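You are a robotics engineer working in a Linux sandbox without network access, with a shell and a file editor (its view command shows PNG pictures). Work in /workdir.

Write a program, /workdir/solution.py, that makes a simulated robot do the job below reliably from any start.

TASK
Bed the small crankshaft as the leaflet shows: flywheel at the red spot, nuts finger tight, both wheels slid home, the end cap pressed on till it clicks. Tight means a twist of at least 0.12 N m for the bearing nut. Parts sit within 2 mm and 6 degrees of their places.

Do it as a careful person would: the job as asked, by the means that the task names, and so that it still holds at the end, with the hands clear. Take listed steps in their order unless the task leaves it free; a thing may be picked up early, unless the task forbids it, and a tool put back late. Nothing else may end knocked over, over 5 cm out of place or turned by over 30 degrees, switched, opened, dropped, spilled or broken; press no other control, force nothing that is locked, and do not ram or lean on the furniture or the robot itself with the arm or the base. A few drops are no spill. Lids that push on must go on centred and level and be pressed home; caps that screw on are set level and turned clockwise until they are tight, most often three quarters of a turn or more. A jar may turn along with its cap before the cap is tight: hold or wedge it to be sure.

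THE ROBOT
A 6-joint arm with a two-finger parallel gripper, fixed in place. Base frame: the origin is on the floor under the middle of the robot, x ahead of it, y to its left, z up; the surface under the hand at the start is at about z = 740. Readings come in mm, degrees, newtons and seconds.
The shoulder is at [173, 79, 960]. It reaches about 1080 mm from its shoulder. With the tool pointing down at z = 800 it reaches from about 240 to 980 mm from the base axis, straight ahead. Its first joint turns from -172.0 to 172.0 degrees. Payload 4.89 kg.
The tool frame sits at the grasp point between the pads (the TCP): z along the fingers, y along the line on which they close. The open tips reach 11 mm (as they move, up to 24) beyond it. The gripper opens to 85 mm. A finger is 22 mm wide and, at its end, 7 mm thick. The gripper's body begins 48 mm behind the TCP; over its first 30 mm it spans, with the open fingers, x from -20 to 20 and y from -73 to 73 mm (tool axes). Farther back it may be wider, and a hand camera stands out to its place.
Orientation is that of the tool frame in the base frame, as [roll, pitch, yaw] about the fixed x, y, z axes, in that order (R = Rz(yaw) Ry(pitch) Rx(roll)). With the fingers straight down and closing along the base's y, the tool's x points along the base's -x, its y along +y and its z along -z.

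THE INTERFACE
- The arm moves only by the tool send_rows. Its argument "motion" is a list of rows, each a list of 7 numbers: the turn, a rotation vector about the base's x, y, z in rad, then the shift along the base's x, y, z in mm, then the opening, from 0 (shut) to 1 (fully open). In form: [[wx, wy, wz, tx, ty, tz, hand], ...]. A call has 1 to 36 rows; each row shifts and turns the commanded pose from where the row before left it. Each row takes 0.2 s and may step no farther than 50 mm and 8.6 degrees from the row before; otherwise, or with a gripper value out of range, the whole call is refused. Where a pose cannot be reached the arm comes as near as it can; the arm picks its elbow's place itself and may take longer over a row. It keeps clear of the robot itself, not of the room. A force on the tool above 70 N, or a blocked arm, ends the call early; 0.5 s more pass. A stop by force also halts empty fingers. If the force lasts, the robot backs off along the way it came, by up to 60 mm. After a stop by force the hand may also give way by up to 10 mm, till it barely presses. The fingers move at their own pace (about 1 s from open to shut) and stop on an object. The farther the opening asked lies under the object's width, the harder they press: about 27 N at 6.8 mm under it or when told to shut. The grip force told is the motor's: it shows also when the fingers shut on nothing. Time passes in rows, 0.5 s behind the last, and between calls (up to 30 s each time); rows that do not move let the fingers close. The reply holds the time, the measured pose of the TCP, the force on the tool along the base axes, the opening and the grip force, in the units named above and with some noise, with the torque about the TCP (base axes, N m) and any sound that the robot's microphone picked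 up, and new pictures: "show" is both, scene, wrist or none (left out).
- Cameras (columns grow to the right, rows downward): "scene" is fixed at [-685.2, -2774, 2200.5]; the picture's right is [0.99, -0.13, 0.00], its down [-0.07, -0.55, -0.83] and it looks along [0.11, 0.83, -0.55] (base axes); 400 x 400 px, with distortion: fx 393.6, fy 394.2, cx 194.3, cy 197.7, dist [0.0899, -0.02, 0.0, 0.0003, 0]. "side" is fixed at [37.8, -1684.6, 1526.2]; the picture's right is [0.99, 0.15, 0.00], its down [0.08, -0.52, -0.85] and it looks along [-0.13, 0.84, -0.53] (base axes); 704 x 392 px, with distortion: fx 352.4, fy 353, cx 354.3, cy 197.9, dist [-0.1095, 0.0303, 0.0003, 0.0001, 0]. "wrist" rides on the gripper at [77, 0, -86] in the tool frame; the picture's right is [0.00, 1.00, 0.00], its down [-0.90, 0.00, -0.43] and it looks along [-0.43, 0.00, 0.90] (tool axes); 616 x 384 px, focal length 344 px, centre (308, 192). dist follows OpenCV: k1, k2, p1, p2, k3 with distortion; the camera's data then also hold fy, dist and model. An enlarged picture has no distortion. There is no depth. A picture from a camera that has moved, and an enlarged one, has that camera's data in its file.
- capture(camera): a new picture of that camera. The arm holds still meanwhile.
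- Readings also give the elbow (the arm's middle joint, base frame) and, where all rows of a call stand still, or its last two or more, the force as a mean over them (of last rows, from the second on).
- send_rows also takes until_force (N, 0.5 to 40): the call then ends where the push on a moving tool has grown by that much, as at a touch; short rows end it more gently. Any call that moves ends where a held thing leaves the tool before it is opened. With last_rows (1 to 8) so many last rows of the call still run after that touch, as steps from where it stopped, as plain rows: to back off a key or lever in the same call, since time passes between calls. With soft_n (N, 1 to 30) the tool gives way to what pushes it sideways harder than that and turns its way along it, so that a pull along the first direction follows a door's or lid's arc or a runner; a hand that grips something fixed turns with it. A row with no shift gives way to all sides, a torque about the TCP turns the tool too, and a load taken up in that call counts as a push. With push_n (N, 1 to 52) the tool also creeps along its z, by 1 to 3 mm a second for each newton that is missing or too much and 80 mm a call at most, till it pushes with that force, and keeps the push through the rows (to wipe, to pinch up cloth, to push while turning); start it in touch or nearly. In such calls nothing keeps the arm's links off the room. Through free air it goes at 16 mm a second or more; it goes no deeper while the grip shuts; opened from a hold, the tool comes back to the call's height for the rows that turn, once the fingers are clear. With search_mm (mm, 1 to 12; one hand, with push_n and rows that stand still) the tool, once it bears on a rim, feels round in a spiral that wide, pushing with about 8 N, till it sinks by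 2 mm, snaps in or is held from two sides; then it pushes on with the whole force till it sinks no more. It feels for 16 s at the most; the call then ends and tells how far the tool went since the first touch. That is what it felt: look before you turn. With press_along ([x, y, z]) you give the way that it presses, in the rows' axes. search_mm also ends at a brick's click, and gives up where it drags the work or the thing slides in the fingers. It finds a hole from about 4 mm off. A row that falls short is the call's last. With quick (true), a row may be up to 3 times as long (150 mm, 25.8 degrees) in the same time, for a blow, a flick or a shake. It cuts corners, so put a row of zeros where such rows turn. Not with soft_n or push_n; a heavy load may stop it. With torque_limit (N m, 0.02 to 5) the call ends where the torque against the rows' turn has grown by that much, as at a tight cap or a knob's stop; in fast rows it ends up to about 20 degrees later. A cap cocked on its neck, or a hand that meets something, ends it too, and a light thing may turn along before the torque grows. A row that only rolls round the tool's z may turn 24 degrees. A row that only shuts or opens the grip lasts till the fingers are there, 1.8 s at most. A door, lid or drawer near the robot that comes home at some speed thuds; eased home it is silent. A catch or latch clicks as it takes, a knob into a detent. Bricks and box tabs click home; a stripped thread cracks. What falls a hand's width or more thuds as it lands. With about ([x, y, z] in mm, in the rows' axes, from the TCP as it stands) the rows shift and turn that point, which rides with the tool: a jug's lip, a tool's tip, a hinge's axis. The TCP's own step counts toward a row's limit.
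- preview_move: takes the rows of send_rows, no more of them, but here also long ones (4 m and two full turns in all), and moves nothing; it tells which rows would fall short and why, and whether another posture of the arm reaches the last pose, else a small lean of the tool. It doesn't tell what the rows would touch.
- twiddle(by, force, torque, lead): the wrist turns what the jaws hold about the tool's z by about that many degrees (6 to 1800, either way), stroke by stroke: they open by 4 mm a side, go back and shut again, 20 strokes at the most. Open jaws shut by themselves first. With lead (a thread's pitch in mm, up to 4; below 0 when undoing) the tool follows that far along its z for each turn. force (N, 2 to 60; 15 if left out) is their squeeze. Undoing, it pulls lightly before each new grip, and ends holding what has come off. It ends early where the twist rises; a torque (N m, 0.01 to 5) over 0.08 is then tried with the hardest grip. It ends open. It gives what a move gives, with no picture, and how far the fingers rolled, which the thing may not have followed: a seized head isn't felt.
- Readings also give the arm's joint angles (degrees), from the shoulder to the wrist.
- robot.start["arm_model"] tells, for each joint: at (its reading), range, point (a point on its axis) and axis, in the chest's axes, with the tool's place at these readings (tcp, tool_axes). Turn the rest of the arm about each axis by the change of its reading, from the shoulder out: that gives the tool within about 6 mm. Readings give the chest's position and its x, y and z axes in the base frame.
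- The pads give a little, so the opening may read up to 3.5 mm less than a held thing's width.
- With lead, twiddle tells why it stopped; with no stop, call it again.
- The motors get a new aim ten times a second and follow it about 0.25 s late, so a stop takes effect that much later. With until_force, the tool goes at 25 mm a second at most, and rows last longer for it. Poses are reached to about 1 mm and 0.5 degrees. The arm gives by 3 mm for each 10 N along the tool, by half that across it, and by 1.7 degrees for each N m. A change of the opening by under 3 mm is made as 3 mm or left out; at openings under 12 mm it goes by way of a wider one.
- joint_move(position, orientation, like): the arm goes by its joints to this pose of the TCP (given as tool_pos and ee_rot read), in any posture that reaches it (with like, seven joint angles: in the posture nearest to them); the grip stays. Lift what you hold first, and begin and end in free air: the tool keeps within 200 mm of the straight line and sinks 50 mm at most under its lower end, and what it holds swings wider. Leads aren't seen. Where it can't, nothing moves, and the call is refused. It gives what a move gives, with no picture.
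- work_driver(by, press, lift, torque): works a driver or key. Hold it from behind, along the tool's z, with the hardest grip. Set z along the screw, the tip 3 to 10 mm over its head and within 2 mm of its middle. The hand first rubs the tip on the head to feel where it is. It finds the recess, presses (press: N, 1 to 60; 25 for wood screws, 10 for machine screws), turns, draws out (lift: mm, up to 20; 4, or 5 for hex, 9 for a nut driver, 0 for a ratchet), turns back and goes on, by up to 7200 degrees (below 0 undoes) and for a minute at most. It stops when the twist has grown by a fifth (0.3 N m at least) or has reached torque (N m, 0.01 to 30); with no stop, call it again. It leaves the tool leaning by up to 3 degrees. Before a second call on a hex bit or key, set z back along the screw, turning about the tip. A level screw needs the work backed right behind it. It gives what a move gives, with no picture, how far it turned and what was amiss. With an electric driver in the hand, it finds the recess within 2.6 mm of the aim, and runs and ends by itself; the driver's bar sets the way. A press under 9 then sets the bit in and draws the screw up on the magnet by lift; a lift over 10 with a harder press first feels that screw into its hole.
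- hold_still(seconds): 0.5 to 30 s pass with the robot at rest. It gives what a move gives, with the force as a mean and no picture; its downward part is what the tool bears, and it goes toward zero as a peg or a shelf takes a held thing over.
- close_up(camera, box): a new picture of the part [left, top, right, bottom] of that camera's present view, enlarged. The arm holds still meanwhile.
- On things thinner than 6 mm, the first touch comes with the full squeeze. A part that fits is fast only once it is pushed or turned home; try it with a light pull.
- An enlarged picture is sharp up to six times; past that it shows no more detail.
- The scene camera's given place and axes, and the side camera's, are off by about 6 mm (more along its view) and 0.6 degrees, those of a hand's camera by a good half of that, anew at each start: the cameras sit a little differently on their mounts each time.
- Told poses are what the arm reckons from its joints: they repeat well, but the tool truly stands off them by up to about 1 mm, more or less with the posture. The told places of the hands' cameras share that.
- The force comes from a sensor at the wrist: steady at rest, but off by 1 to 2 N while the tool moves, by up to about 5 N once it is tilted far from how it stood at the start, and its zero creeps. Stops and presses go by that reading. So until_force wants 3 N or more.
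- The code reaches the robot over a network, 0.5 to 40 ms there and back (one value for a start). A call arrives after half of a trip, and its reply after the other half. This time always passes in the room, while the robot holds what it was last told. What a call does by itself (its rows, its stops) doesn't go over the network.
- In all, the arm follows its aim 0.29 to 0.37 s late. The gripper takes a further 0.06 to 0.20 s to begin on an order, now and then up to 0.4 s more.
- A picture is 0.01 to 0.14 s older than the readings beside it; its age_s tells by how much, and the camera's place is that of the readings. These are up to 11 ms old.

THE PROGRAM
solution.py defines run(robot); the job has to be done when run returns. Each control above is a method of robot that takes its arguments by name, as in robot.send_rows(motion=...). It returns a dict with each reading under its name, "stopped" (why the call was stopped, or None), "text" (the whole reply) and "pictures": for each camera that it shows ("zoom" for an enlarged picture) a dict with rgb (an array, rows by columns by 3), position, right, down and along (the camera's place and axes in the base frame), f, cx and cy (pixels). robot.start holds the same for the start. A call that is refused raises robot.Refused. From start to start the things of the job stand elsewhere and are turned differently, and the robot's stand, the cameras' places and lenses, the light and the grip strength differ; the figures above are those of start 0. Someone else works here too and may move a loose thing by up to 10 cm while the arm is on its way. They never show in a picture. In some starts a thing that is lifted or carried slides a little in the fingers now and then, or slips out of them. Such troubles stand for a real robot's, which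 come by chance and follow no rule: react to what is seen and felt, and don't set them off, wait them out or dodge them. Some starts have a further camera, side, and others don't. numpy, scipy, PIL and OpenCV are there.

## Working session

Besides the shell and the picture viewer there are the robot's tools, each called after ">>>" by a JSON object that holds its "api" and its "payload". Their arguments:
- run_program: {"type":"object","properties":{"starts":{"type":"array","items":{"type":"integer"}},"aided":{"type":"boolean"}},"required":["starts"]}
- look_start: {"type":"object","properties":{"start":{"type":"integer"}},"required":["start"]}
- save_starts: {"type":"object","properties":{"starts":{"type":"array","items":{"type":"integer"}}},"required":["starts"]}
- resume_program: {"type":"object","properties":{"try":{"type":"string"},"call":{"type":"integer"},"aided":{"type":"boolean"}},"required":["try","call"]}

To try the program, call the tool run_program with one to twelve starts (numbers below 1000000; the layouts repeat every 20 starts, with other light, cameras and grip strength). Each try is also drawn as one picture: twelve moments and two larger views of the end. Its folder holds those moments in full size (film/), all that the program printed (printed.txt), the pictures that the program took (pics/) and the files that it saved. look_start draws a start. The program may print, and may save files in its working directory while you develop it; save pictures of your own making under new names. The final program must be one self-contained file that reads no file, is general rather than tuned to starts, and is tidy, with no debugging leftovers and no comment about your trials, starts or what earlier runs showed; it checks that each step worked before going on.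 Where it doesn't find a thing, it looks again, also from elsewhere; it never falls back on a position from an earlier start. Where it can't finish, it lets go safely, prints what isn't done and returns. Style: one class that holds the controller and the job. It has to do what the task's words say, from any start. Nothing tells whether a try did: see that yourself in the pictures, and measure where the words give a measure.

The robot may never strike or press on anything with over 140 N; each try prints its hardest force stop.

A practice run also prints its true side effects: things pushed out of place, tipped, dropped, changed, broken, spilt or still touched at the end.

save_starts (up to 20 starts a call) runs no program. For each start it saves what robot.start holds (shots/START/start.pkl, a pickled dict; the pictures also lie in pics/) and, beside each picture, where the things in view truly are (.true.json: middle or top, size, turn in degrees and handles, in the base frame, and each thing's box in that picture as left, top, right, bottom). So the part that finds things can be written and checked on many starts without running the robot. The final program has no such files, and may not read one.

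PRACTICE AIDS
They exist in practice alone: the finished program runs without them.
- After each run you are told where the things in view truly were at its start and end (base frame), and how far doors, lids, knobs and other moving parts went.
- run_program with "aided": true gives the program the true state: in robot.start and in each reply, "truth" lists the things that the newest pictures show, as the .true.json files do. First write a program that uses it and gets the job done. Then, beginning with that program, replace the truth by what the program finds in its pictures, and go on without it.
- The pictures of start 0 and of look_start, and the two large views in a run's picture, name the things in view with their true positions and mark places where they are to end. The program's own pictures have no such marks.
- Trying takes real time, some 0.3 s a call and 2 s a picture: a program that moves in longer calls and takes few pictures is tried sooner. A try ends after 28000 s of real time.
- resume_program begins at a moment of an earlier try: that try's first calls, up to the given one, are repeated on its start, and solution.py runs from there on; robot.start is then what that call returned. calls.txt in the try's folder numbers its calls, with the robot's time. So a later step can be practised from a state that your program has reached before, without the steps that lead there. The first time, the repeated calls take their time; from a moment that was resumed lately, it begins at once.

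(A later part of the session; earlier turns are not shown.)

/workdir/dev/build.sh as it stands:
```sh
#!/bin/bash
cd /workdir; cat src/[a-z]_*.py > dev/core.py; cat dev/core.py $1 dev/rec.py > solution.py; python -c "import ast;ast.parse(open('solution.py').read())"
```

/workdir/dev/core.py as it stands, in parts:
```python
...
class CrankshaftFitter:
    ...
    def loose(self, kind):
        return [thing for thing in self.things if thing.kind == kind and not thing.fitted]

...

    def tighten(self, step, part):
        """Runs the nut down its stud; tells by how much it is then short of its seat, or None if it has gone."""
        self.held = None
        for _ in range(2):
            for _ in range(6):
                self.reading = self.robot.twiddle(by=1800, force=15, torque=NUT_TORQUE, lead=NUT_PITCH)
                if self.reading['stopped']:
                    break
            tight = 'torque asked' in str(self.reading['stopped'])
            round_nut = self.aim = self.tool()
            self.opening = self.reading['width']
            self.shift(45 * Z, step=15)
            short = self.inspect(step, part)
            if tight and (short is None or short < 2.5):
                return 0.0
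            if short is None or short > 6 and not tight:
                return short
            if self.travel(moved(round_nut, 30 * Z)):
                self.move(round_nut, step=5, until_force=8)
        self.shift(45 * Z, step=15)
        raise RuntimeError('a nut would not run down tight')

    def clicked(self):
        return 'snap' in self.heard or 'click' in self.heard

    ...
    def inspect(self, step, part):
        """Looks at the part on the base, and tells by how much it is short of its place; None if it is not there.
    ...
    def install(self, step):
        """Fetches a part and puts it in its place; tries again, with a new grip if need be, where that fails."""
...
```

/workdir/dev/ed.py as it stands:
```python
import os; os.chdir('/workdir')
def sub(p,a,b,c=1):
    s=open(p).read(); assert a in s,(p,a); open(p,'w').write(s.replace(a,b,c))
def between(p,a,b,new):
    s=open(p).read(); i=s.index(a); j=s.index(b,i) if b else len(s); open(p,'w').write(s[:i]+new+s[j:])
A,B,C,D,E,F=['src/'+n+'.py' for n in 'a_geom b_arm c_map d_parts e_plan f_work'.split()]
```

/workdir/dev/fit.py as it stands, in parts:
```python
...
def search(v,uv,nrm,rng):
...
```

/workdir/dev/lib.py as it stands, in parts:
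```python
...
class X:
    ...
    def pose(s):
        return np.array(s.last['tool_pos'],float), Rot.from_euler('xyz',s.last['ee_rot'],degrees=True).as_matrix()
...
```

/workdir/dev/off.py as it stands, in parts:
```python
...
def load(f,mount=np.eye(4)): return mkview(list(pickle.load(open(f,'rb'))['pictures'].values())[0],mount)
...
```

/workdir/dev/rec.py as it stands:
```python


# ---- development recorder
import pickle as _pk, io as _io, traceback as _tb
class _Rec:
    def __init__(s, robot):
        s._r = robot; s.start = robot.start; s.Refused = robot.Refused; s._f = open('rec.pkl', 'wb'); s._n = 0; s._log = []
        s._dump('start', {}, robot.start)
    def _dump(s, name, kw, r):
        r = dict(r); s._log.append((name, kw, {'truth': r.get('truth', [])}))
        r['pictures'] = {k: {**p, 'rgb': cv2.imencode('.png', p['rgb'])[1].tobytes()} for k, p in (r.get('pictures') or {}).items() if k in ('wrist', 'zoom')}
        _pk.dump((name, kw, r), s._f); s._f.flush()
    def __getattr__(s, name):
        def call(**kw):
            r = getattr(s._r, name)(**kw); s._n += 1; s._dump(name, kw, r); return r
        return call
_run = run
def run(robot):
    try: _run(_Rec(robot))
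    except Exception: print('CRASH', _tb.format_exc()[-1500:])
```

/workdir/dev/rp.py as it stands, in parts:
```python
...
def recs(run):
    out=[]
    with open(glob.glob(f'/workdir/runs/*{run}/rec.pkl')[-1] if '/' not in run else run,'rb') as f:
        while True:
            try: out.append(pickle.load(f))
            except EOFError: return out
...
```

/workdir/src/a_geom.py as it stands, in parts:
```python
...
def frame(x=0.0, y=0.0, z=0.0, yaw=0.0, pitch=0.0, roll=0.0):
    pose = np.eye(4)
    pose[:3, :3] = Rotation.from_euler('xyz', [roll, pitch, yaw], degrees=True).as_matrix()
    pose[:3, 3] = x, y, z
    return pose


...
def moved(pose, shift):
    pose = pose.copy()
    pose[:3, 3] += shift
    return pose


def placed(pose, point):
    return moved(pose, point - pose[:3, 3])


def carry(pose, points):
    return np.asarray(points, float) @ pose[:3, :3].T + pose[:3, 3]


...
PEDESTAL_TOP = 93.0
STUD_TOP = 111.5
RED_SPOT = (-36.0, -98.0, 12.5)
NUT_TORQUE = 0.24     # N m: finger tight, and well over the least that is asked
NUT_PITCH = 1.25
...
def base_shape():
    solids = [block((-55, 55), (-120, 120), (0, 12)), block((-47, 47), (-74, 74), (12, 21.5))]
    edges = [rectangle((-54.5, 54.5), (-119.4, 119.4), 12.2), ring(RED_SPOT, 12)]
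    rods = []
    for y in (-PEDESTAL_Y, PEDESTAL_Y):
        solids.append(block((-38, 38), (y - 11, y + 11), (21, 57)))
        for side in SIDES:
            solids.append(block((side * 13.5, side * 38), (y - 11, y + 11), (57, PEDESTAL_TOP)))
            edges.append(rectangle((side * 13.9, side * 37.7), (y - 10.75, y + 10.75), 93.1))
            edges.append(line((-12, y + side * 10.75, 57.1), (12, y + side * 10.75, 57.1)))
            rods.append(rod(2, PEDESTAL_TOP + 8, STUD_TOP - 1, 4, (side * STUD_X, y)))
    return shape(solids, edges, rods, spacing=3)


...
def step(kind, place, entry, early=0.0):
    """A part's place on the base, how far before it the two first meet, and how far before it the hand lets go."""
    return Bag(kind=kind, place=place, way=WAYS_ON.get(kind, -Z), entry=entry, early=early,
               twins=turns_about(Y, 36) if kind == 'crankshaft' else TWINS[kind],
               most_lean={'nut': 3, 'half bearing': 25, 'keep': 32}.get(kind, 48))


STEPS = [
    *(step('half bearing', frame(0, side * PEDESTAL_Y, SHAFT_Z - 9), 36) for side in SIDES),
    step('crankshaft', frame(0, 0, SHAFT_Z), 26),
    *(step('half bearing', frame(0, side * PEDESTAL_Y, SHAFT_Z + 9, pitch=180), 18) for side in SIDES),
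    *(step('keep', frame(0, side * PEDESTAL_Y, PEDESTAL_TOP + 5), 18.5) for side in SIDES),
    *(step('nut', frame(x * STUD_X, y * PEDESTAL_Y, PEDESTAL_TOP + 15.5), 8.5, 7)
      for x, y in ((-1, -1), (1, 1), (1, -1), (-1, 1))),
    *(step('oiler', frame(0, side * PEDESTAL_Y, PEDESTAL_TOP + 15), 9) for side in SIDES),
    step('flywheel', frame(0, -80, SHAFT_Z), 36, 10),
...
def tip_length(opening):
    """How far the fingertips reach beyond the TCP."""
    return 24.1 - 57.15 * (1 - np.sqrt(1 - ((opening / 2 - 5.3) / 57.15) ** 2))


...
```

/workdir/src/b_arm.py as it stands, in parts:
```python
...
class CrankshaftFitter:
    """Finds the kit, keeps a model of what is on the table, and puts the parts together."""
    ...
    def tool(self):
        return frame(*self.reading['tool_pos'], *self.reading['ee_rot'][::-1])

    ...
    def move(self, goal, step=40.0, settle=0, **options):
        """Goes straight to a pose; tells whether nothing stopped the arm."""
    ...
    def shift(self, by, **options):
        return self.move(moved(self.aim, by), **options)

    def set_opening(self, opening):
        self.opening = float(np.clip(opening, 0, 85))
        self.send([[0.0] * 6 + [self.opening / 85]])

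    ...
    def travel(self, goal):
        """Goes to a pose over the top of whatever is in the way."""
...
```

```bash
cd /workdir; grep -v ' SH ' runs/029_start145/log.txt | tail -45 | cut -c1-220; cat dev/calls.py; cat dev/pics.py
```

```text
[255] base_in_view [-0.1, -0.3, 0.0, 0.0]
[255] offer [0.9, 49.8, 109.2, 180.0, -0.5, 180.0]
[259] slide_on True off [ 0.4 -0.2 -0.4] F [-0.  0.  1.] calls 4 stopped in row 12: the force on the tool changed b
[263] base_in_view [0.0, -0.6, 0.5, 0.0]
[263] inspect short 0.1 [0.0, 50.0, 84.1, 180.0, -0.2, -179.8]
[263] == plan keep ([156.4, 221.2, 4.4, 175.3, 0.0, -0.0], 'cost 0.0', 'in_hand', [0.0, -0.0, 20.9, 0.0, 0.0, 180.0], 34)  
[266] still_there True [-0.5, 0.0, -0.1, -0.1, 0.0, -0.0]
[272] take None   [156.8, 221.6, 79.0]
[276] see_held [ 0.2 -0.2 -0.3] [-0.  -0.7 -0. ] w 22.0
[277] base_in_view [-0.4, -0.4, 0.1, 0.0]
[277] offer [0.2, -50.2, 118.4, -180.0, -0.7, -180.0]
[282] slide_on True off [ 0.2  0.5 -0.9] F [-0.  0.  3.] calls 5 stopped in row 5: it sank and bears again, or is h
[286] base_in_view [-0.4, -0.2, -0.4, -0.0]
[286] inspect short 0.3 [0.0, -50.0, 98.3, 0.9, 0.4, 0.8]
[286] == plan keep ([-114.5, 23.3, 4.4, 35.8, -0.0, 0.0], 'cost 0.3', 'in_hand', [0.0, 0.0, 20.9, -180.0, -0.0, -180.0], 34)  
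[289] still_there True [0.2, 0.3, 0.1, 0.3, -0.0, -0.0]
[294] take None   [-115.0, 24.0, 80.2]
[298] see_held [ 0.1 -0.2 -0.1] [-0.  -0.5  0. ] w 22.0
[299] base_in_view [-0.1, -0.1, 0.2, -0.0]
[299] offer [-0.1, 50.1, 119.0, -180.0, -0.5, -180.0]
[303] slide_on True off [ 0.7  0.3 -0.1] F [-0.  1.  0.] calls 4 stopped in row 11: the force on the tool changed b
[307] base_in_view [0.3, 0.4, -0.1, -0.0]
[307] inspect short 0.4 [0.0, 50.0, 98.4, 0.8, 0.9, 0.1]
[307] == plan nut ([169.6, 8.0, 5.7, 22.5, -0.0, 0.0], 'cost 0.0', 'in_hand', [-0.0, 0.0, 20.5, 150.0, 0.0, 180.0], 29)  
[310] still_there True [0.1, 0.0, 0.0, -0.0, 0.0, 0.0]
[314] take None   [169.6, 7.4, 80.7]
[318] see_held [-0.  -0.1 -0.9] [-0.  0.  0.] w 16.8
[319] base_in_view [-0.5, -0.0, -0.2, 0.1]
[319] offer [-27.1, -50.1, 134.8, 150.1, 0.0, -180.0]
[323] slide_on True off [ 0.5 -0.   1.7] F [-2.  1.  7.] calls 4 None
[329] base_in_view [-0.0, -0.2, 0.2, 0.0]
[329] inspect short 0.2 [-27.0, -50.0, 108.7, 53.5, -0.1, -0.8]
[329] tighten 0.0   [-63.2, -24.0, 210.8]
[329] == plan nut ([156.8, 158.5, 5.7, 6.5, -0.0, 0.0], 'cost 0.1', 'in_hand', [-0.0, 0.0, 20.5, 150.0, 0.0, 180.0], 29)  
[333] still_there True [-0.2, 0.2, 0.1, -0.2, -0.0, -0.0]
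[337] take None   [156.3, 159.1, 80.8]
[341] see_held [-0.  -0.  -0.8] [-0. -0. -0.] w 16.8
[342] base_in_view [-0.5, 0.3, 0.7, 0.1]
[342] offer [26.3, 50.4, 134.8, 150.1, -0.0, -180.0]
[346] slide_on True off [-0.4 -0.   0.9] F [ 0.  1. -4.] calls 4 stopped in row 3: the force on the tool changed by
[352] base_in_view [0.2, 0.2, 0.5, 0.1]
[352] inspect short -0.9 [27.0, 50.0, 107.6, 41.5, 0.8, -0.3]
[358] base_in_view [-0.0, 0.2, 0.5, 0.1]
[358] inspect short -1.0 [27.0, 50.0, 107.5, 41.8, 0.9, -0.3]
[361] set_down None   [25.7, 50.7, 182.9]
from rp import *
R=recs(sys.argv[1])
for i in range(int(sys.argv[2]),int(sys.argv[3])+1):
    n,kw,r=R[i]
    m=np.array(kw['motion']) if 'motion' in kw else None
    print(i,n,'' if m is None else f"{len(m)}r sum{m[:,3:6].sum(0).round(1)} turn{np.degrees(m[:,:3].sum(0)).round()} h{m[-1,6]*85:.0f}",{k:v for k,v in kw.items() if k not in('motion','camera')} or '',*(r.get(k) for k in('tool_pos','ft_force','width','gripper_force','heard','stopped') if r.get(k) is not None))
from rp import *
ims=[]
for a in sys.argv[2:]:
    run,ns=a.split(':'); R=recs(run)
    for n in ns.split(','):
        n=next(k for k in range(int(n),0,-1) if R[k][2]['pictures'])
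        im=list(dec(R[int(n)][2])['pictures'].values())[0]['rgb'].copy(); im=cv2.resize(im,(616,384)); cv2.putText(im,f'{run} {n}',(5,15),0,.5,(0,255,255)); ims.append(im)
sheet(ims,'/workdir/dev/a.png',int(sys.argv[1]))
```

```bash
cd /workdir/dev; python calls.py 029_start145 319 361 | cut -c1-330; python - <<'EOF'
from rp import *
R=recs('029_start145')
for i in range(323,358):
    if R[i][0]=='twiddle': print(i,R[i][2]['text'][:900],'\n')
EOF
python pics.py 2 029_start145:329,342,352,358
```

```text
319 close_up  {'box': [38, 33, 601, 384]}
320 send_rows 4r sum[ -0.4  -0.  -14. ] turn[-0. -0.  0.] h0  [634.2, -141.0, 879.3] [0.0, 0.9, -0.3] 16.8 42.7
321 send_rows 3r sum[-0.6  0.7  0.2] turn[0. 0. 0.] h0  [633.0, -140.1, 879.0] [-0.1, 0.6, 0.0] 16.8 43.3
322 send_rows 3r sum[ 0.6 -0.2  0.5] turn[0. 0. 0.] h0  [633.9, -140.2, 880.1] [-0.2, 0.2, -0.2] 16.8 42.8
323 send_rows 5r sum[-0.  -0.  -6.6] turn[0. 0. 0.] h0 {'until_force': 10} [634.1, -140.3, 876.7] [-1.8, 1.1, 6.9] 16.8 43.3
324 twiddle  {'by': 1800, 'force': 15, 'torque': 0.24, 'lead': 1.25} [633.4, -140.2, 873.9] [0.1, -0.1, -0.3] 26.1 0.0
325 twiddle  {'by': 1800, 'force': 15, 'torque': 0.24, 'lead': 1.25} [633.0, -140.3, 871.6] [0.0, 0.1, -0.4] 26.1 0.0
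326 twiddle  {'by': 1800, 'force': 15, 'torque': 0.24, 'lead': 1.25} [633.3, -140.2, 871.9] [0.5, 0.6, -0.2] 26.1 0.1 the twist at the wrist rose to the torque asked for
327 send_rows 4r sum[ 0.  0. 45.] turn[-0. -0.  0.] h26  [632.6, -139.9, 916.6] [0.8, 0.2, -0.8] 26.1 0.2
328 send_rows 8r sum[-35.9  26.   33.7] turn[-20. -29.   6.] h26  [597.5, -114.2, 951.0] [-1.2, 1.9, -1.6] 26.1 0.1
329 close_up  {'box': [139, 25, 475, 235]}
330 send_rows 1r sum[0. 0. 0.] turn[0. 0. 0.] h29  [597.5, -114.3, 951.0] [-1.3, 1.8, -1.5] 29.3 0.0
331 send_rows 8r sum[ 219.6  183.  -109.3] turn[16. 31.  6.] h29  [817.3, 69.2, 840.9] [0.2, 0.7, -0.1] 29.3 0.1
332 send_rows 3r sum[  0.   0. -20.] turn[0. 0. 0.] h29  [817.2, 69.2, 821.1] [0.6, 0.5, -0.2] 29.3 0.1
333 close_up  {'box': [204, 120, 425, 258]}
334 send_rows 3r sum[ -0.2   0.2 -22.9] turn[-0. -0. -0.] h29  [817.0, 69.2, 798.3] [0.4, 0.4, -0.5] 29.3 0.0
335 send_rows 9r sum[  0.  -0. -32.] turn[0. 0. 0.] h29 {'until_force': 8} [816.7, 69.2, 765.2] [-0.1, 0.5, 0.3] 29.3 0.1
336 send_rows 1r sum[0. 0. 0.] turn[0. 0. 0.] h0  [816.7, 69.2, 765.3] [-0.1, 0.4, 0.1] 16.8 42.4
337 send_rows 5r sum[ 0.  0. 55.] turn[ 0.  0. -0.] h0  [816.6, 69.4, 821.0] [0.8, 0.6, -1.2] 16.8 42.6
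338 send_rows 3r sum[ 0.  0. 80.] turn[ 0.  0. -0.] h0  [817.3, 69.2, 900.5] [0.4, 0.6, -1.0] 16.8 42.6
339 send_rows 5r sum[-129.5 -108.9    0. ] turn[-0.  0. -6.] h0  [687.3, -40.1, 901.0] [0.0, 0.5, -0.1] 16.8 43.1
340 send_rows 3r sum[ 0.   0.  -8.9] turn[0. 0. 0.] h0  [687.3, -40.0, 891.5] [0.2, 0.6, -0.9] 16.8 42.9
341 close_up  {'box': [198, 179, 441, 331]}
342 close_up  {'box': [34, 31, 600, 384]}
343 send_rows 4r sum[ -0.5   0.3 -13.1] turn[0. 0. 0.] h0  [686.6, -40.1, 878.7] [0.4, -0.1, -0.4] 16.8 42.5
344 send_rows 3r sum[0.2 0.5 0.7] turn[0. 0. 0.] h0  [686.8, -39.2, 879.5] [0.5, 0.2, -0.5] 16.8 42.8
345 send_rows 3r sum[ 0.  -0.4 -0.1] turn[0. 0. 0.] h0  [686.8, -39.2, 879.5] [0.3, 0.2, -0.4] 16.8 43.2
346 send_rows 5r sum[-0.  -0.  -6.1] turn[0. 0. 0.] h0 {'until_force': 10} [686.4, -39.6, 875.8] [0.1, 1.1, -3.7] 16.8 43.1 stopped in row 3: the force on the tool changed by as much as was asked; the commanded pose now lies on the row's line, as far along as the tool got
347 twiddle  {'by': 1800, 'force': 15, 'torque': 0.24, 'lead': 1.25} [687.6, -39.6, 879.2] [0.5, 0.2, 0.0] 26.1 0.1
348 twiddle  {'by': 1800, 'force': 15, 'torque': 0.24, 'lead': 1.25} [687.3, -39.7, 876.6] [0.2, 0.5, -0.5] 26.1 0.0
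349 twiddle  {'by': 1800, 'force': 15, 'torque': 0.24, 'lead': 1.25} [686.8, -39.8, 879.3] [-0.5, -0.1, -0.1] 0.0 34.6 the grip shut on nothing
350 send_rows 4r sum[ 0.  0. 45.] turn[-0.  0.  0.] h0  [686.7, -39.7, 923.7] [0.0, -0.4, -0.6] 0.0 34.2
351 send_rows 8r sum[26.7 36.2 26.3] turn[-31.  14. -10.] h0  [713.5, -3.6, 950.5] [0.3, -1.0, -1.8] 0.0 34.8
352 close_up  {'box': [137, 26, 473, 235]}
353 send_rows 8r sum[-26.7 -36.2 -41.3] turn[ 31. -14.  10.] h0  [686.6, -39.9, 909.4] [0.1, 0.5, -1.2] 0.0 34.8
354 send_rows 7r sum[  0.   0. -30.] turn[-0.  0.  0.] h0 {'until_force': 8} [686.6, -39.8, 878.9] [-0.1, 0.2, -0.7] 0.0 34.8
355 twiddle  {'by': 1800, 'force': 15, 'torque': 0.24, 'lead': 1.25} [686.6, -39.8, 879.1] [0.0, 0.4, -0.7] 0.0 34.8 the jaws are shut, and hold nothing
356 send_rows 4r sum[ 0.  0. 45.] turn[-0.  0. -0.] h0  [686.4, -39.5, 923.6] [0.1, 0.2, -0.7] 0.0 34.6
357 send_rows 8r sum[26.9 36.2 26.5] turn[-31.  14. -10.] h0  [713.6, -3.6, 949.9] [0.5, -0.8, -1.8] 0.0 34.8
358 close_up  {'box': [138, 27, 475, 237]}
359 send_rows 8r sum[-26.9 -36.2 -41.5] turn[ 31. -14.  10.] h0  [686.6, -39.6, 909.1] [-0.1, 0.8, -0.7] 0.0 34.3
360 send_rows 7r sum[  0.   0. -30.] turn[-0.  0. -0.] h0 {'until_force': 8} [686.9, -39.5, 878.4] [0.2, -0.3, 0.0] 0.0 35.4
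361 send_rows 4r sum[ 0.  0. 45.] turn[-0.  0. -0.] h0  [686.2, -39.3, 923.1] [0.2, 0.2, -1.3] 0.0 35.0
324 clock: 663.2
tool_pos: [633.4, -140.2, 873.9]
ee_rot: [-179.2, 0.5, 0.9]
ft_force: [0.1, -0.1, -0.3]
mean force: [0.03, 0.03, -0.88]
wrist_torque: [0.02, 0.0, 0.04]
width: 26.1
gripper_force: 0.0
joint angles: [-27.1, 22.7, 0.0, 104.1, 126.0, 89.5, 152.0]
elbow: [209.1, -68.1, 1351.8]
chest position: [-0.0, 0.2, 960.0]
chest axes: [[1.0, 0.0, 0.0], [0.0, 1.0, 0.0], [0.0, 0.0, 1.0]]
fingers rolled: 1050.0
strokes: 7 

325 clock: 724.9
tool_pos: [633.0, -140.3, 871.6]
ee_rot: [-179.1, -0.4, 0.9]
ft_force: [0.0, 0.1, -0.4]
mean force: [0.12, 0.23, -0.53]
wrist_torque: [0.0, -0.01, 0.05]
width: 26.1
gripper_force: 0.0
joint angles: [-27.3, 22.5, 0.0, 105.0, 127.5, 89.0, 151.8]
elbow: [208.0, -68.1, 1353.0]
chest position: [-0.0, 0.2, 960.0]
chest axes: [[1.0, 0.0, 0.0], [0.0, 1.0, 0.0], [0.0, 0.0, 1.0]]
fingers rolled: 900.0
strokes: 6 

326 clock: 759.2
tool_pos: [633.3, -140.2, 871.9]
ee_rot: [179.3, -0.6, 143.4]
ft_force: [0.5, 0.6, -0.2]
mean force: [0.51, 0.69, -0.46]
wrist_torque: [-0.08, 0.05, 0.03]
width: 26.1
gripper_force: 0.1
joint angles: [-27.2, 22.7, 0.0, 104.6, 126.8, 89.2, 9.4]
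elbow: [209.1, -68.9, 1352.0]
chest position: [-0.0, 0.2, 960.0]
chest axes: [[1.0, 0.0, 0.0], [0.0, 1.0, 0.0], [0.0, 0.0, 1.0]]
fingers rolled: 202.0
strokes: 4
stopped: the twist at the wrist rose to the torque asked for 

347 clock: 851.7
tool_pos: [687.6, -39.6, 879.2]
ee_rot: [179.3, -0.3, 10.2]
ft_force: [0.5, 0.2, 0.0]
mean force: [0.49, 0.1, -0.2]
wrist_torque: [-0.02, 0.07, 0.04]
width: 26.1
gripper_force: 0.1
joint angles: [-15.7, 26.3, 0.0, 98.0, 124.9, 90.5, 154.0]
elbow: [242.9, -44.0, 1341.0]
chest position: [-0.0, 0.2, 960.0]
chest axes: [[1.0, 0.0, 0.0], [0.0, 1.0, 0.0], [0.0, 0.0, 1.0]]
fingers rolled: 1040.0
strokes: 7 

348 clock: 913.0
tool_pos: [687.3, -39.7, 876.6]
ee_rot: [179.5, 0.1, 9.9]
ft_force: [0.2, 0.5, -0.5]
mean force: [0.34, 0.44, -0.6]
wrist_torque: [-0.07, 0.03, 0.04]
width: 26.1
gripper_force: 0.0
joint angles: [-15.7, 26.6, 0.0, 97.7, 124.5, 90.5, 154.4]
elbow: [244.8, -45.0, 1339.9]
chest position: [-0.0, 0.2, 960.0]
chest axes: [[1.0, 0.0, 0.0], [0.0, 1.0, 0.0], [0.0, 0.0, 1.0]]
fingers rolled: 900.0
strokes: 6 

349 clock: 951.0
tool_pos: [686.8, -39.8, 879.3]
ee_rot: [179.9, 0.3, 70.6]
ft_force: [-0.5, -0.1, -0.1]
wrist_torque: [0.01, -0.08, 0.04]
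width: 0.0
gripper_force: 34.6
joint angles: [-15.8, 26.4, 0.0, 97.7, 124.2, 90.4, 93.6]
elbow: [244.0, -45.0, 1341.0]
chest position: [-0.0, 0.2, 960.0]
chest axes: [[1.0, 0.0, 0.0], [0.0, 1.0, 0.0], [0.0, 0.0, 1.0]]
fingers rolled: 304.0
strokes: 3
stopped: the grip shut on nothing 

355 clock: 961.8
tool_pos: [686.6, -39.8, 879.1]
ee_rot: [179.8, 0.5, 70.7]
ft_force: [0.0, 0.4, -0.7]
mean force: [-0.05, 0.33, -0.68]
wrist_torque: [-0.04, -0.01, 0.04]
width: 0.0
gripper_force: 34.8
joint angles: [-15.7, 26.4, 0.0, 97.8, 124.3, 90.5, 93.5]
elbow: [243.9, -45.1, 1341.0]
chest position: [-0.0, 0.2, 960.0]
chest axes: [[1.0, 0.0, 0.0], [0.0, 1.0, 0.0], [0.0, 0.0, 1.0]]
fingers rolled: 0.0
strokes: 0
stopped: the jaws are shut, and hold nothing 
```

View /workdir/dev/a.png

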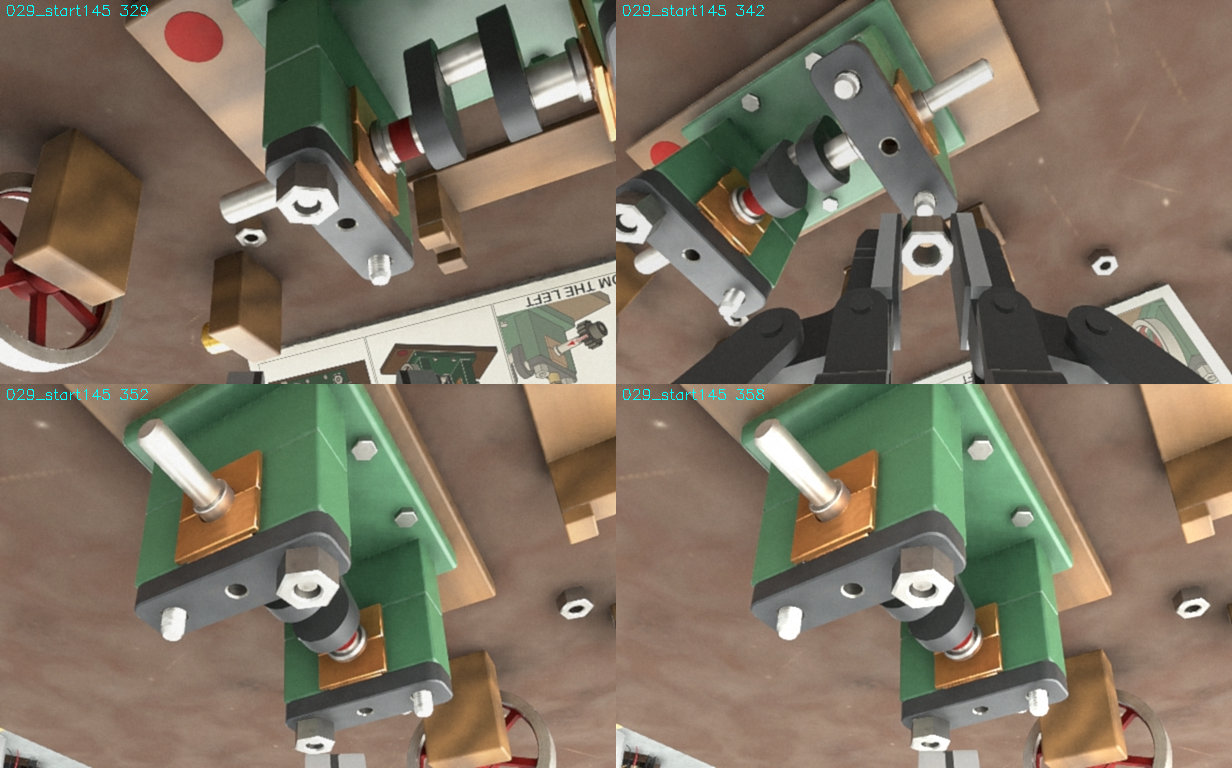

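```bash
cd /workdir/dev; cat rp.py | head -50; cat > t49.py <<'EOF'
from rp import *
import glob,os
rows=[]
for d in sorted(glob.glob('/workdir/runs/02[3-9]_start*')):
    run=os.path.basename(d)
    try: R=recs(run)
    except Exception as e: continue
    i=0
    while i<len(R):
        if R[i][0]=='twiddle':
            j=i
            while j<len(R) and R[j][0]=='twiddle': j+=1
            z0=R[i-1][2]['tool_pos'][2]; f0=R[i-1][2]['ft_force'][2]
            zs=[round(R[k][2]['tool_pos'][2]-z0,1) for k in range(i,j)]
            import re
            rolled=[float(re.search(r'fingers rolled: (\S+)',R[k][2]['text']).group(1)) for k in range(i,j)]
            rows.append((run,i,z0,f0,zs,sum(rolled),str(R[j-1][2]['stopped'])[:30],R[j-1][2]['tool_pos'][2]))
            i=j
        else: i+=1
import pickle; pickle.dump(rows,open('/tmp/tw.pk','wb'))
print(len(rows))
from collections import Counter
print(Counter(r[6] for r in rows)); print(Counter(len(r[4]) for r in rows))
print(np.percentile([r[7] for r in rows],[0,1,5,25,50,75,95,99,100]))
print(np.percentile([r[5] for r in rows],[0,1,5,25,50,75,95,99,100]))
print(np.percentile([r[2] for r in rows],[0,1,5,25,50,75,95,99,100]))
for r in sorted(rows,key=lambda r:-r[7])[:25]: print(r)
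EOF
python t49.py
```

```text
import sys,pickle,time,glob,os
_src=''.join(open(f).read() for f in sorted(glob.glob('/workdir/src/[a-z]_*.py')))
_f=f'/tmp/core_{os.getpid()}.py'; open(_f,'w').write(_src); exec(compile(_src,_f,'exec'))
np.set_printoptions(precision=2,suppress=True,linewidth=170)
def recs(run):
    out=[]
    with open(glob.glob(f'/workdir/runs/*{run}/rec.pkl')[-1] if '/' not in run else run,'rb') as f:
        while True:
            try: out.append(pickle.load(f))
            except EOFError: return out
def dec(r):
    r=dict(r); r['pictures']={k:{**p,'rgb':cv2.imdecode(np.frombuffer(p['rgb'],np.uint8),1)} for k,p in r['pictures'].items()}; return r
class Fake:
    Refused=KeyError
    def __init__(s,run): s.R=recs(run); s.start=dec(s.R[0][2]); s.i=0
    def __getattr__(s,name):
        def call(**kw):
            s.i+=1
            if s.i>=len(s.R): raise EOFError('end of record')
            assert s.R[s.i][0]==name,(s.i,name,s.R[s.i][0]); return dec(s.R[s.i][2])
        return call
def allviews(s,R):
    """call number -> view, with the fitter's present mount"""
    out={}; keep=s.reading
    for i,(n,kw,r) in enumerate(R):
        if 'tool_pos' in r: s.reading=r
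        if i and r['pictures']: v=s.view_of(list(dec(r)['pictures'].values())[0]); v.w=s.reading['width']; out[i]=v
    s.reading=keep
    return out
def draw(v,things,others=(),k=1,col=(0,0,255)):
    im=cv2.resize(np.uint8(v.image),None,fx=k,fy=k)
    for t in things:
        o,px,n=visible_edges(v,t,others)
        for p in px: cv2.circle(im,tuple((((p+.5)*k-.5)*16).astype(int)),12,col,-1,cv2.LINE_AA,4)
    return im
def sheet(ims,f,cols=3):
    ims=list(ims)
    while len(ims)%cols: ims.append(ims[0]*0)
    cv2.imwrite(f,np.vstack([np.hstack(ims[i:i+cols]) for i in range(0,len(ims),cols)])[...,::-1])
def show(T): return np.r_[T[:3,3],Rotation.from_matrix(T[:3,:3]).as_euler('xyz',degrees=True)[::-1]]
RUNS=[os.path.basename(f) for f in sorted(glob.glob('/workdir/runs/01[456]_*'),key=lambda f:int(f.split('start')[1])%20)]
def loadmap(run):
    f=Fake(run); s=CrankshaftFitter(f); s.mount,T=pickle.load(open(f'/workdir/runs/{run}/map.pk','rb'))
    for kind,pose,part,solids in T:
        t=s.add(kind,STANDS[part][0] if kind=='stand' and part else SHAPES[kind] if kind in SHAPES else shape(solids,spacing=3 if kind=='unknown' else 5 if kind=='leaflet' else 12),pose)
        if kind in STANDS: t.way_off=-pose[:3,:3]@WAYS_ON.get(kind,-Z)
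    s.base=s.things[0]; s.table=s.base.pose[2,3]; s.f=f
    s.free_spots=[carry(s.base.pose,(x,y,0)) for x in range(-300,200,24) for y in range(-440,520,24)]
    return s
def nearest_view(V,t):
236
Counter({'the twist at the wrist rose to': 229, 'None': 3, 'the grip shut on nothing': 3, 'the jaws are shut, and hold no': 1})
Counter({3: 230, 6: 4, 4: 1, 1: 1})
[867.7  867.87 868.6  869.7  870.7  871.73 873.1  879.75 886.5 ]
[   0.   2140.35 2142.   2152.   2156.   2164.   2268.75 5288.   5550.  ]
[874.2  874.63 875.45 876.2  876.6  877.   878.02 878.3  878.9 ]
('023_start88', 686, 878.2, 1.2, [0.4, 1.7, 2.8, 4.8, 7.0, 8.3], 5540.0, 'None', 886.5)
('023_start81', 368, 878.3, 9.7, [0.3, -0.4, 2.5, 3.1, 4.2, 4.5], 5550.0, 'None', 882.8)
('023_start81', 440, 878.2, 6.7, [0.2, -0.9, 0.2, 2.2, 2.3, 1.8], 5550.0, 'None', 880.0)
('029_start145', 347, 875.8, -3.7, [3.4, 0.8, 3.5], 2244.0, 'the grip shut on nothing', 879.3)
('029_start145', 355, 878.9, -0.7, [0.2], 0.0, 'the jaws are shut, and hold no', 879.1)
('023_start88', 564, 878.3, 9.7, [-0.2, -0.1, -0.5, -0.1, 1.9, -0.1], 4820.0, 'the grip shut on nothing', 878.2)
('023_start81', 692, 878.3, 8.8, [0.0, 0.7, 1.5, -0.2], 3210.0, 'the grip shut on nothing', 878.1)
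('029_start169', 259, 878.3, -0.2, [-0.9, -2.5, -3.7], 2243.0, 'the twist at the wrist rose to', 874.6)
('026_start108', 242, 878.3, 0.1, [-2.5, -3.6, -4.9], 2267.0, 'the twist at the wrist rose to', 873.4)
('027_start112', 244, 875.6, -3.2, [1.4, -1.4, -2.3], 2311.0, 'the twist at the wrist rose to', 873.3)
('026_start107', 259, 877.2, 5.4, [-1.8, -3.5, -4.0], 2155.0, 'the twist at the wrist rose to', 873.2)
('023_start96', 388, 877.2, 5.3, [-2.0, -3.6, -4.1], 2157.0, 'the twist at the wrist rose to', 873.1)
('027_start113', 377, 877.5, -0.7, [-1.2, -4.1, -4.4], 2321.0, 'the twist at the wrist rose to', 873.1)
('028_start126', 365, 877.2, 3.3, [-2.6, -4.0, -4.1], 2154.0, 'the twist at the wrist rose to', 873.1)
('026_start107', 236, 877.2, 6.0, [-1.2, -4.0, -4.2], 2142.0, 'the twist at the wrist rose to', 873.0)
('027_start119', 355, 876.3, -0.4, [-0.8, -3.3, -3.3], 2166.0, 'the twist at the wrist rose to', 873.0)
('029_start149', 313, 876.4, 6.4, [-1.9, -3.0, -3.4], 2165.0, 'the twist at the wrist rose to', 873.0)
('027_start116', 276, 877.2, 0.5, [-2.8, -4.5, -4.3], 2141.0, 'the twist at the wrist rose to', 872.9)
('028_start128', 365, 877.1, 5.9, [-1.7, -4.3, -4.2], 2161.0, 'the twist at the wrist rose to', 872.9)
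('026_start107', 323, 877.0, 4.7, [-1.9, -3.7, -4.2], 2155.0, 'the twist at the wrist rose to', 872.8)
('027_start113', 277, 878.1, -0.8, [-2.1, -3.9, -5.3], 2274.0, 'the twist at the wrist rose to', 872.8)
('028_start127', 385, 877.4, 7.1, [-2.4, -4.7, -4.6], 2151.0, 'the twist at the wrist rose to', 872.8)
('023_start80', 304, 876.7, 0.4, [-2.9, -3.7, -4.0], 2153.0, 'the twist at the wrist rose to', 872.7)
('025_start13', 302, 876.9, 0.9, [-1.9, -4.2, -4.2], 2163.0, 'the twist at the wrist rose to', 872.7)
('027_start114', 254, 877.1, 0.8, [-2.5, -4.3, -4.4], 2154.0, 'the twist at the wrist rose to', 872.7)
```

```bash
cd /workdir/dev; cat > e62.py <<'EOF'
exec(open('ed.py').read())
between(F,"    def tighten(self, step, part):","    def clicked(self):",'''    def run_down(self, seat, short):
        """Turns the nut between the fingers till it stops; tells whether it is tight.

        The hand drifts as it turns, so it is set back over the seat after each run.
        """
        for _ in range(8):
            self.reading = self.robot.twiddle(by=900, force=15, torque=NUT_TORQUE, lead=NUT_PITCH)
            self.aim, self.opening = self.tool(), self.reading['width']
            if self.reading['stopped']:
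                break
            short = max(0, short - NUT_PITCH * 900 / 360)
            self.move(placed(self.aim, seat + short * Z), step=2.5, settle=1, until_force=8)
        return 'torque asked' in str(self.reading['stopped']) and self.reading['width'] > 21

    def tighten(self, step, part):
        """Runs the nut down its stud; tells by how much it is then short of its seat, or None if it has gone."""
        self.held, short = None, step.early
        seat = np.r_[self.tool()[:2, 3], self.table + KEEP_TOP + 3 + tip_length(part.width)]
        for attempt in range(3):
            if attempt:
                round_nut = placed(round_nut, seat + max(0, short) * Z)
                if not self.travel(moved(round_nut, 30 * Z)):
                    continue
                self.move(round_nut, step=5, settle=1, until_force=8)
            tight = self.run_down(seat, short)
            round_nut = self.aim
            if not tight:
                self.set_opening(part.width + 10)
            self.shift(45 * Z, step=15)
            short = self.inspect(step, part)
            if tight and (short is None or short < 2.5):
                return 0.0
            if short is None or short > 6 and not tight:
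                return short
        raise RuntimeError('a nut would not run down tight')

''')
sub(A,"STUD_TOP = 111.5\n","KEEP_TOP = 103.0\nSTUD_TOP = 111.5\n")
sub(A,"PEDESTAL_TOP + 8, STUD_TOP - 1","KEEP_TOP - 2, STUD_TOP - 1")
sub(A,"PEDESTAL_TOP + 15.5)","KEEP_TOP + 5.5)")
sub(A,"PEDESTAL_TOP + 15), 9)","KEEP_TOP + 5), 9)")
EOF
python e62.py; cd ..; grep -n "KEEP_TOP" src/*.py; ls dev/x*.py; ls runs/029_start145; grep -l "resume\|state" dev/x*.py | tr '\n' ' '
```

```text
src/a_geom.py:175:KEEP_TOP = 103.0
src/a_geom.py:193:            rods.append(rod(2, KEEP_TOP - 2, STUD_TOP - 1, 4, (side * STUD_X, y)))
src/a_geom.py:407:    *(step('nut', frame(x * STUD_X, y * PEDESTAL_Y, KEEP_TOP + 5.5), 8.5, 7)
src/a_geom.py:409:    *(step('oiler', frame(0, side * PEDESTAL_Y, KEEP_TOP + 5), 9) for side in SIDES),
src/f_work.py:223:        seat = np.r_[self.tool()[:2, 3], self.table + KEEP_TOP + 3 + tip_length(part.width)]
dev/x1.py
dev/x2.py
dev/x3.py
dev/x36.py
dev/x4.py
dev/x5.py
dev/x6.py
calls.txt
film
film.png
first.pk
log.txt
map.pk
pics
printed.txt
rec.pkl
solution.py
state121.pk
state185.pk
state206.pk
state210.pk
state240.pk
state263.pk
state286.pk
state307.pk
state329.pk
state66.pk
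state88.pk
state97.pk
dev/x3.py dev/x36.py 
```

```bash
cd /workdir; cat > dev/x40.py <<'EOF'
exec(open('/workdir/dev/x3.py').read())
def run(robot):
    s = CrankshaftFitter.__new__(CrankshaftFitter)
    s.__dict__.update(_pk.load(open('/workdir/runs/029_start145/state329.pk', 'rb')))
    s.robot, s.reading = robot, robot.start
    s.first_views = _pk.load(open('/workdir/runs/029_start145/first.pk', 'rb'))
    s.aim = s.tool(); s.opening = 0
    part = min(s.loose('nut'), key=lambda p: norm(carry(inv(s.base.pose), p.pose[:3,3])[:2] - (156.8, 158.5)))
    part.width = 17; part.in_hand = frame(z=20, yaw=150, roll=180); s.held = part
    at = s.tool()
    print(s.seat(STEPS[8]))
    s.travel(moved(at, 30 * Z)); s.move(moved(at, -5 * Z), step=5, settle=1, until_force=8)
    s.held = part
    print('again', s.tighten(STEPS[8], part))
    for each in STEPS[9:11]: s.install(each)
EOF
bash dev/build.sh dev/x40.py
```

```text
(no output)
```

>>> {"api": "resume_program", "payload": {"try": "029_start145", "call": 346}}

```text
start 145: the program ran to its end; ended at 1491 s after 128 calls; force stops 0; side effects: none; picture: runs/030_start145/film.png
truly, at the start (base frame, mm): 
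truly, at the end (base frame, mm): small crankshaft middle [658.0, -93.0, 805.0], turned -180.0 degrees; half bearing middle [660.0, -40.0, 806.0], turned -90.0 degrees; half bearing middle [660.0, -40.0, 824.0], turned -90.0 degrees; bearing keep middle [660.0, -40.0, 838.0], turned 0.0 degrees; wick oiler middle [844.0, 339.0, 754.0], turned 48.0 degrees; half bearing middle [660.0, -140.0, 806.0], turned 90.0 degrees; half bearing middle [660.0, -140.0, 824.0], turned -90.0 degrees; bearing keep middle [660.0, -140.0, 838.0], turned -180.0 degrees; wick oiler middle [895.0, 122.0, 754.0], turned -118.0 degrees; flywheel middle [665.0, -315.0, 801.0], turned -180.0 degrees; road pinion middle [790.0, 235.0, 784.0], turned -90.0 degrees; bearing nut middle [687.0, -40.0, 848.0], turned 89.0 degrees; bearing nut middle [633.0, -40.0, 848.0], turned 105.0 degrees; bearing nut middle [633.0, -140.0, 848.0], turned 112.0 degrees; bearing nut middle [687.0, -140.0, 848.0], turned 43.0 degrees; end cap middle [795.0, -302.0, 784.0], turned 90.0 degrees
True
again 0.0
```

```bash
cd /workdir/dev; python calls.py 030_start145 1 128 | grep -B1 -A1 twiddle | cut -c1-230; python - <<'EOF'
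from rp import *
import re
R=recs('030_start145')
print([(i,re.findall(r'(?:fingers rolled|strokes): (\S+)',r['text'])) for i,(n,k,r) in enumerate(R) if n=='twiddle'])
EOF
grep -v ' SH ' ../runs/030_start145/log.txt | cut -c1-160
```

```text
1 twiddle  {'by': 900, 'force': 15, 'torque': 0.24, 'lead': 1.25} [687.1, -40.2, 875.3] [0.4, 0.5, -0.4] 26.1 0.1
2 send_rows 2r sum[-0.6  0.7 -1.2] turn[0. 0. 0.] h26 {'until_force': 8} [687.4, -39.2, 874.2] [0.4, 0.3, -0.2] 26.1 0.0
3 twiddle  {'by': 900, 'force': 15, 'torque': 0.24, 'lead': 1.25} [687.5, -40.2, 871.8] [0.6, 0.3, -0.7] 26.1 0.3
4 send_rows 2r sum[-1.   0.7 -0.9] turn[0. 0. 0.] h26 {'until_force': 8} [686.5, -39.1, 870.7] [0.2, 0.1, -0.4] 26.1 0.1
5 twiddle  {'by': 900, 'force': 15, 'torque': 0.24, 'lead': 1.25} [687.1, -40.2, 869.2] [0.1, 0.1, -0.5] 26.1 0.0 the twist at the wrist rose to the torque asked for
6 send_rows 4r sum[ 0.  0. 45.] turn[-0.  0. -0.] h26  [687.4, -40.2, 914.4] [0.1, 0.3, -0.8] 26.1 0.0
--
10 send_rows 9r sum[  0.   0. -35.] turn[0. 0. 0.] h26 {'until_force': 8} [685.8, -38.6, 870.6] [0.2, 0.6, -0.1] 26.1 0.1
11 twiddle  {'by': 900, 'force': 15, 'torque': 0.24, 'lead': 1.25} [686.3, -38.5, 870.7] [0.0, 0.4, -0.3] 29.3 0.1 the twist at the wrist rose to the torque asked for
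12 send_rows 4r sum[ 0.  0. 45.] turn[-0. -0.  0.] h29  [686.1, -38.7, 915.6] [0.1, 0.1, -0.5] 29.3 0.1
--
50 send_rows 5r sum[-0.  -0.  -6.3] turn[0. 0. 0.] h0 {'until_force': 10} [686.6, -139.5, 880.5] [-2.2, 0.9, 5.8] 16.8 43.0
51 twiddle  {'by': 900, 'force': 15, 'torque': 0.24, 'lead': 1.25} [686.8, -139.9, 877.3] [-0.1, 0.5, -0.4] 26.1 0.1
52 send_rows 3r sum[-0.2  0.4 -3.2] turn[-0.  0. -0.] h26 {'until_force': 8} [687.0, -140.1, 874.6] [0.0, 0.4, -0.6] 26.1 0.0
53 twiddle  {'by': 900, 'force': 15, 'torque': 0.24, 'lead': 1.25} [687.2, -140.2, 870.7] [-0.2, 0.7, -0.5] 26.1 0.1
54 send_rows 2r sum[-0.6  0.7  0.2] turn[0. 0. 0.] h26 {'until_force': 8} [686.2, -140.0, 870.5] [0.0, 0.8, -0.4] 26.1 0.0
55 twiddle  {'by': 900, 'force': 15, 'torque': 0.24, 'lead': 1.25} [687.8, -140.3, 869.6] [-0.3, 0.7, -0.4] 26.1 0.1 the twist at the wrist rose to the torque asked for
56 send_rows 4r sum[ 0.  0. 45.] turn[-0. -0. -0.] h26  [687.6, -140.4, 915.0] [-0.2, 0.7, -0.7] 26.1 0.1
--
120 send_rows 5r sum[-0.  -0.  -5.7] turn[ 0. -0. -0.] h0 {'until_force': 10} [633.3, -39.9, 876.9] [-2.0, 0.9, 7.0] 16.8 42.5
121 twiddle  {'by': 900, 'force': 15, 'torque': 0.24, 'lead': 1.25} [633.2, -40.4, 875.2] [-0.2, 0.5, -0.1] 26.1 0.0
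122 send_rows 2r sum[ 0.1  0.5 -1.1] turn[0. 0. 0.] h26 {'until_force': 8} [633.5, -40.2, 874.2] [-0.3, 0.3, -0.1] 26.1 0.0
123 twiddle  {'by': 900, 'force': 15, 'torque': 0.24, 'lead': 1.25} [632.9, -39.9, 872.6] [-0.6, 0.5, -0.9] 26.1 0.1
124 send_rows 2r sum[ 0.4  0.  -1.7] turn[0. 0. 0.] h26 {'until_force': 8} [633.9, -40.2, 870.7] [-0.4, 0.2, -0.2] 26.1 0.0
125 twiddle  {'by': 900, 'force': 15, 'torque': 0.24, 'lead': 1.25} [633.2, -40.3, 870.1] [-0.1, 0.6, -0.7] 26.1 0.2 the twist at the wrist rose to the torque asked for
126 send_rows 4r sum[ 0.  0. 45.] turn[ 0. -0.  0.] h26  [632.8, -40.2, 915.1] [-0.8, 0.5, -1.2] 26.1 0.1
[(1, ['900.0', '7']), (3, ['900.0', '7']), (5, ['445.0', '5']), (11, ['20.0', '2']), (51, ['900.0', '7']), (53, ['900.0', '7']), (55, ['352.0', '5']), (121, ['900.0', '7']), (123, ['900.0', '7']), (125, ['368.0', '5'])]
[8] base_in_view [0.1, 0.4, 0.5, 0.0]
[8] inspect short -1.0 [27.0, 50.0, 107.5, 35.6, 0.7, -0.4]
[8] tighten 0.0   [53.4, 86.4, 210.4]
[14] base_in_view [-0.4, 0.2, 0.5, 0.0]
[14] inspect short -1.0 [27.0, 50.0, 107.5, 29.7, -0.5, -0.9]
[14] tighten 0.0   [-9.3, 75.5, 210.7]
[14] == plan nut ([192.3, 116.9, 5.7, 0.7, -0.0, 0.0], 'cost 0.1', 'in_hand', [0.0, -0.0, 20.5, 150.0, 0.0, 180.0], 29)  
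[17] still_there True [-0.1, 0.0, 0.1, 0.1, -0.0, -0.0]
[21] take None   [191.9, 116.9, 80.9]
[23] !! lose nut [ 69.  -8. 161.] DROP
[24] offer False
[32] map_parts [('nut', [67.8, 78.1, 8.7, 112.3, -30.0, 90.0])]
[32] search_space []
[32] find_again None  thud [71.0, 91.9, 120.2]
[32] == plan nut ([91.6, -158.3, 5.6, 49.4, -0.0, -0.0], 'cost 2.4', 'in_hand', [-0.0, -0.0, 24.0, 90.0, 0.0, 180.0], 29)  
[37] still_there True [-0.1, 0.1, 0.1, -0.1, -0.0, -0.0]
[41] take None  thud [90.9, -157.5, 84.5]
[45] see_held [ 0.  -0.1 -0.6] [-0. -0. -0.] w 16.8
[46] base_in_view [-0.8, 0.2, 0.6, 0.1]
[46] offer [25.7, -49.4, 139.2, 150.1, -0.0, -180.0]
[50] slide_on True off [ 0.1 -0.1  1.2] F [-2.  1.  6.] calls 4 None
[58] base_in_view [-0.5, 0.0, 0.4, 0.0]
[58] inspect short 0.3 [27.0, -50.0, 108.8, 42.7, -0.2, -0.7]
[58] tighten 0.0   [-9.5, -24.4, 210.2]
[58] == plan nut ([67.8, 78.1, 8.7, 112.3, -30.0, 90.0], 'cost 3.9', 'in_hand', [-0.5, 2.4, 24.6, -90.0, 0.0, -82.5], 29) ASIDE 
[63] still_there True [0.0, 0.1, -0.6, 0.0, -0.6, -0.3]
[67] take None   [67.8, 67.5, 87.1]
[69] see_held [-0.  0.  1.] [ 0. -0. -0.] w 17.1
[76] put_aside None   [-131.4, 240.3, 70.1]
[76] == plan nut ([-140.0, 208.0, 8.5, -90.1, -30.0, 90.0], 'cost 8.7', 'in_hand', [-1.7, -0.0, 26.0, -63.4, 14.5, -26.6], 31.5) ASIDE 
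[79] still_there True [1.6, -0.8, 0.7, 0.0, -0.2, -0.1]
[85] still_there True [1.2, -0.6, 7.5, 0.2, -6.9, -4.0]
[85] take None   [-71.8, 205.2, 51.2]
[85] == plan nut ([-148.2, 204.9, 8.7, -98.3, -30.0, 90.0], 'cost 8.7', 'in_hand', [-1.5, -0.0, 25.9, -63.4, 14.5, -26.6], 31.5) ASIDE 
[88] still_there True [0.1, 0.0, 0.0, 0.0, -0.1, -0.0]
[94] take None   [-127.6, 201.6, 78.1]
[96] see_held [ 0.2 -0.1 -0.2] [-0.   0.2 -0. ] w 19.7
[102] put_aside None   [-175.0, 218.0, 65.1]
[102] == plan nut ([-140.0, 208.0, 5.5, -135.1, 0.0, 0.0], 'cost 0.1', 'in_hand', [0.0, 0.0, 20.5, -30.0, 0.0, 180.0], 29)  
[105] still_there True [-0.7, 0.0, 0.1, -0.6, 0.0, 0.0]
[111] take None   [-139.9, 208.1, 80.9]
[115] see_held [-0.  -0.1 -0.9] [-0.   0.1 -0. ] w 16.8
[116] base_in_view [-0.0, 0.1, 0.3, -0.0]
[116] offer [-26.9, 50.2, 135.3, 150.0, 0.1, -180.0]
[120] slide_on True off [-0.3  0.1  1.4] F [-2.  1.  7.] calls 4 None
[128] base_in_view [-0.1, -0.0, -0.6, -0.0]
[128] inspect short 0.6 [-27.0, 50.0, 109.1, 43.8, -0.8, -0.2]
[128] tighten 0.0   [-67.8, 31.7, 210.4]
```

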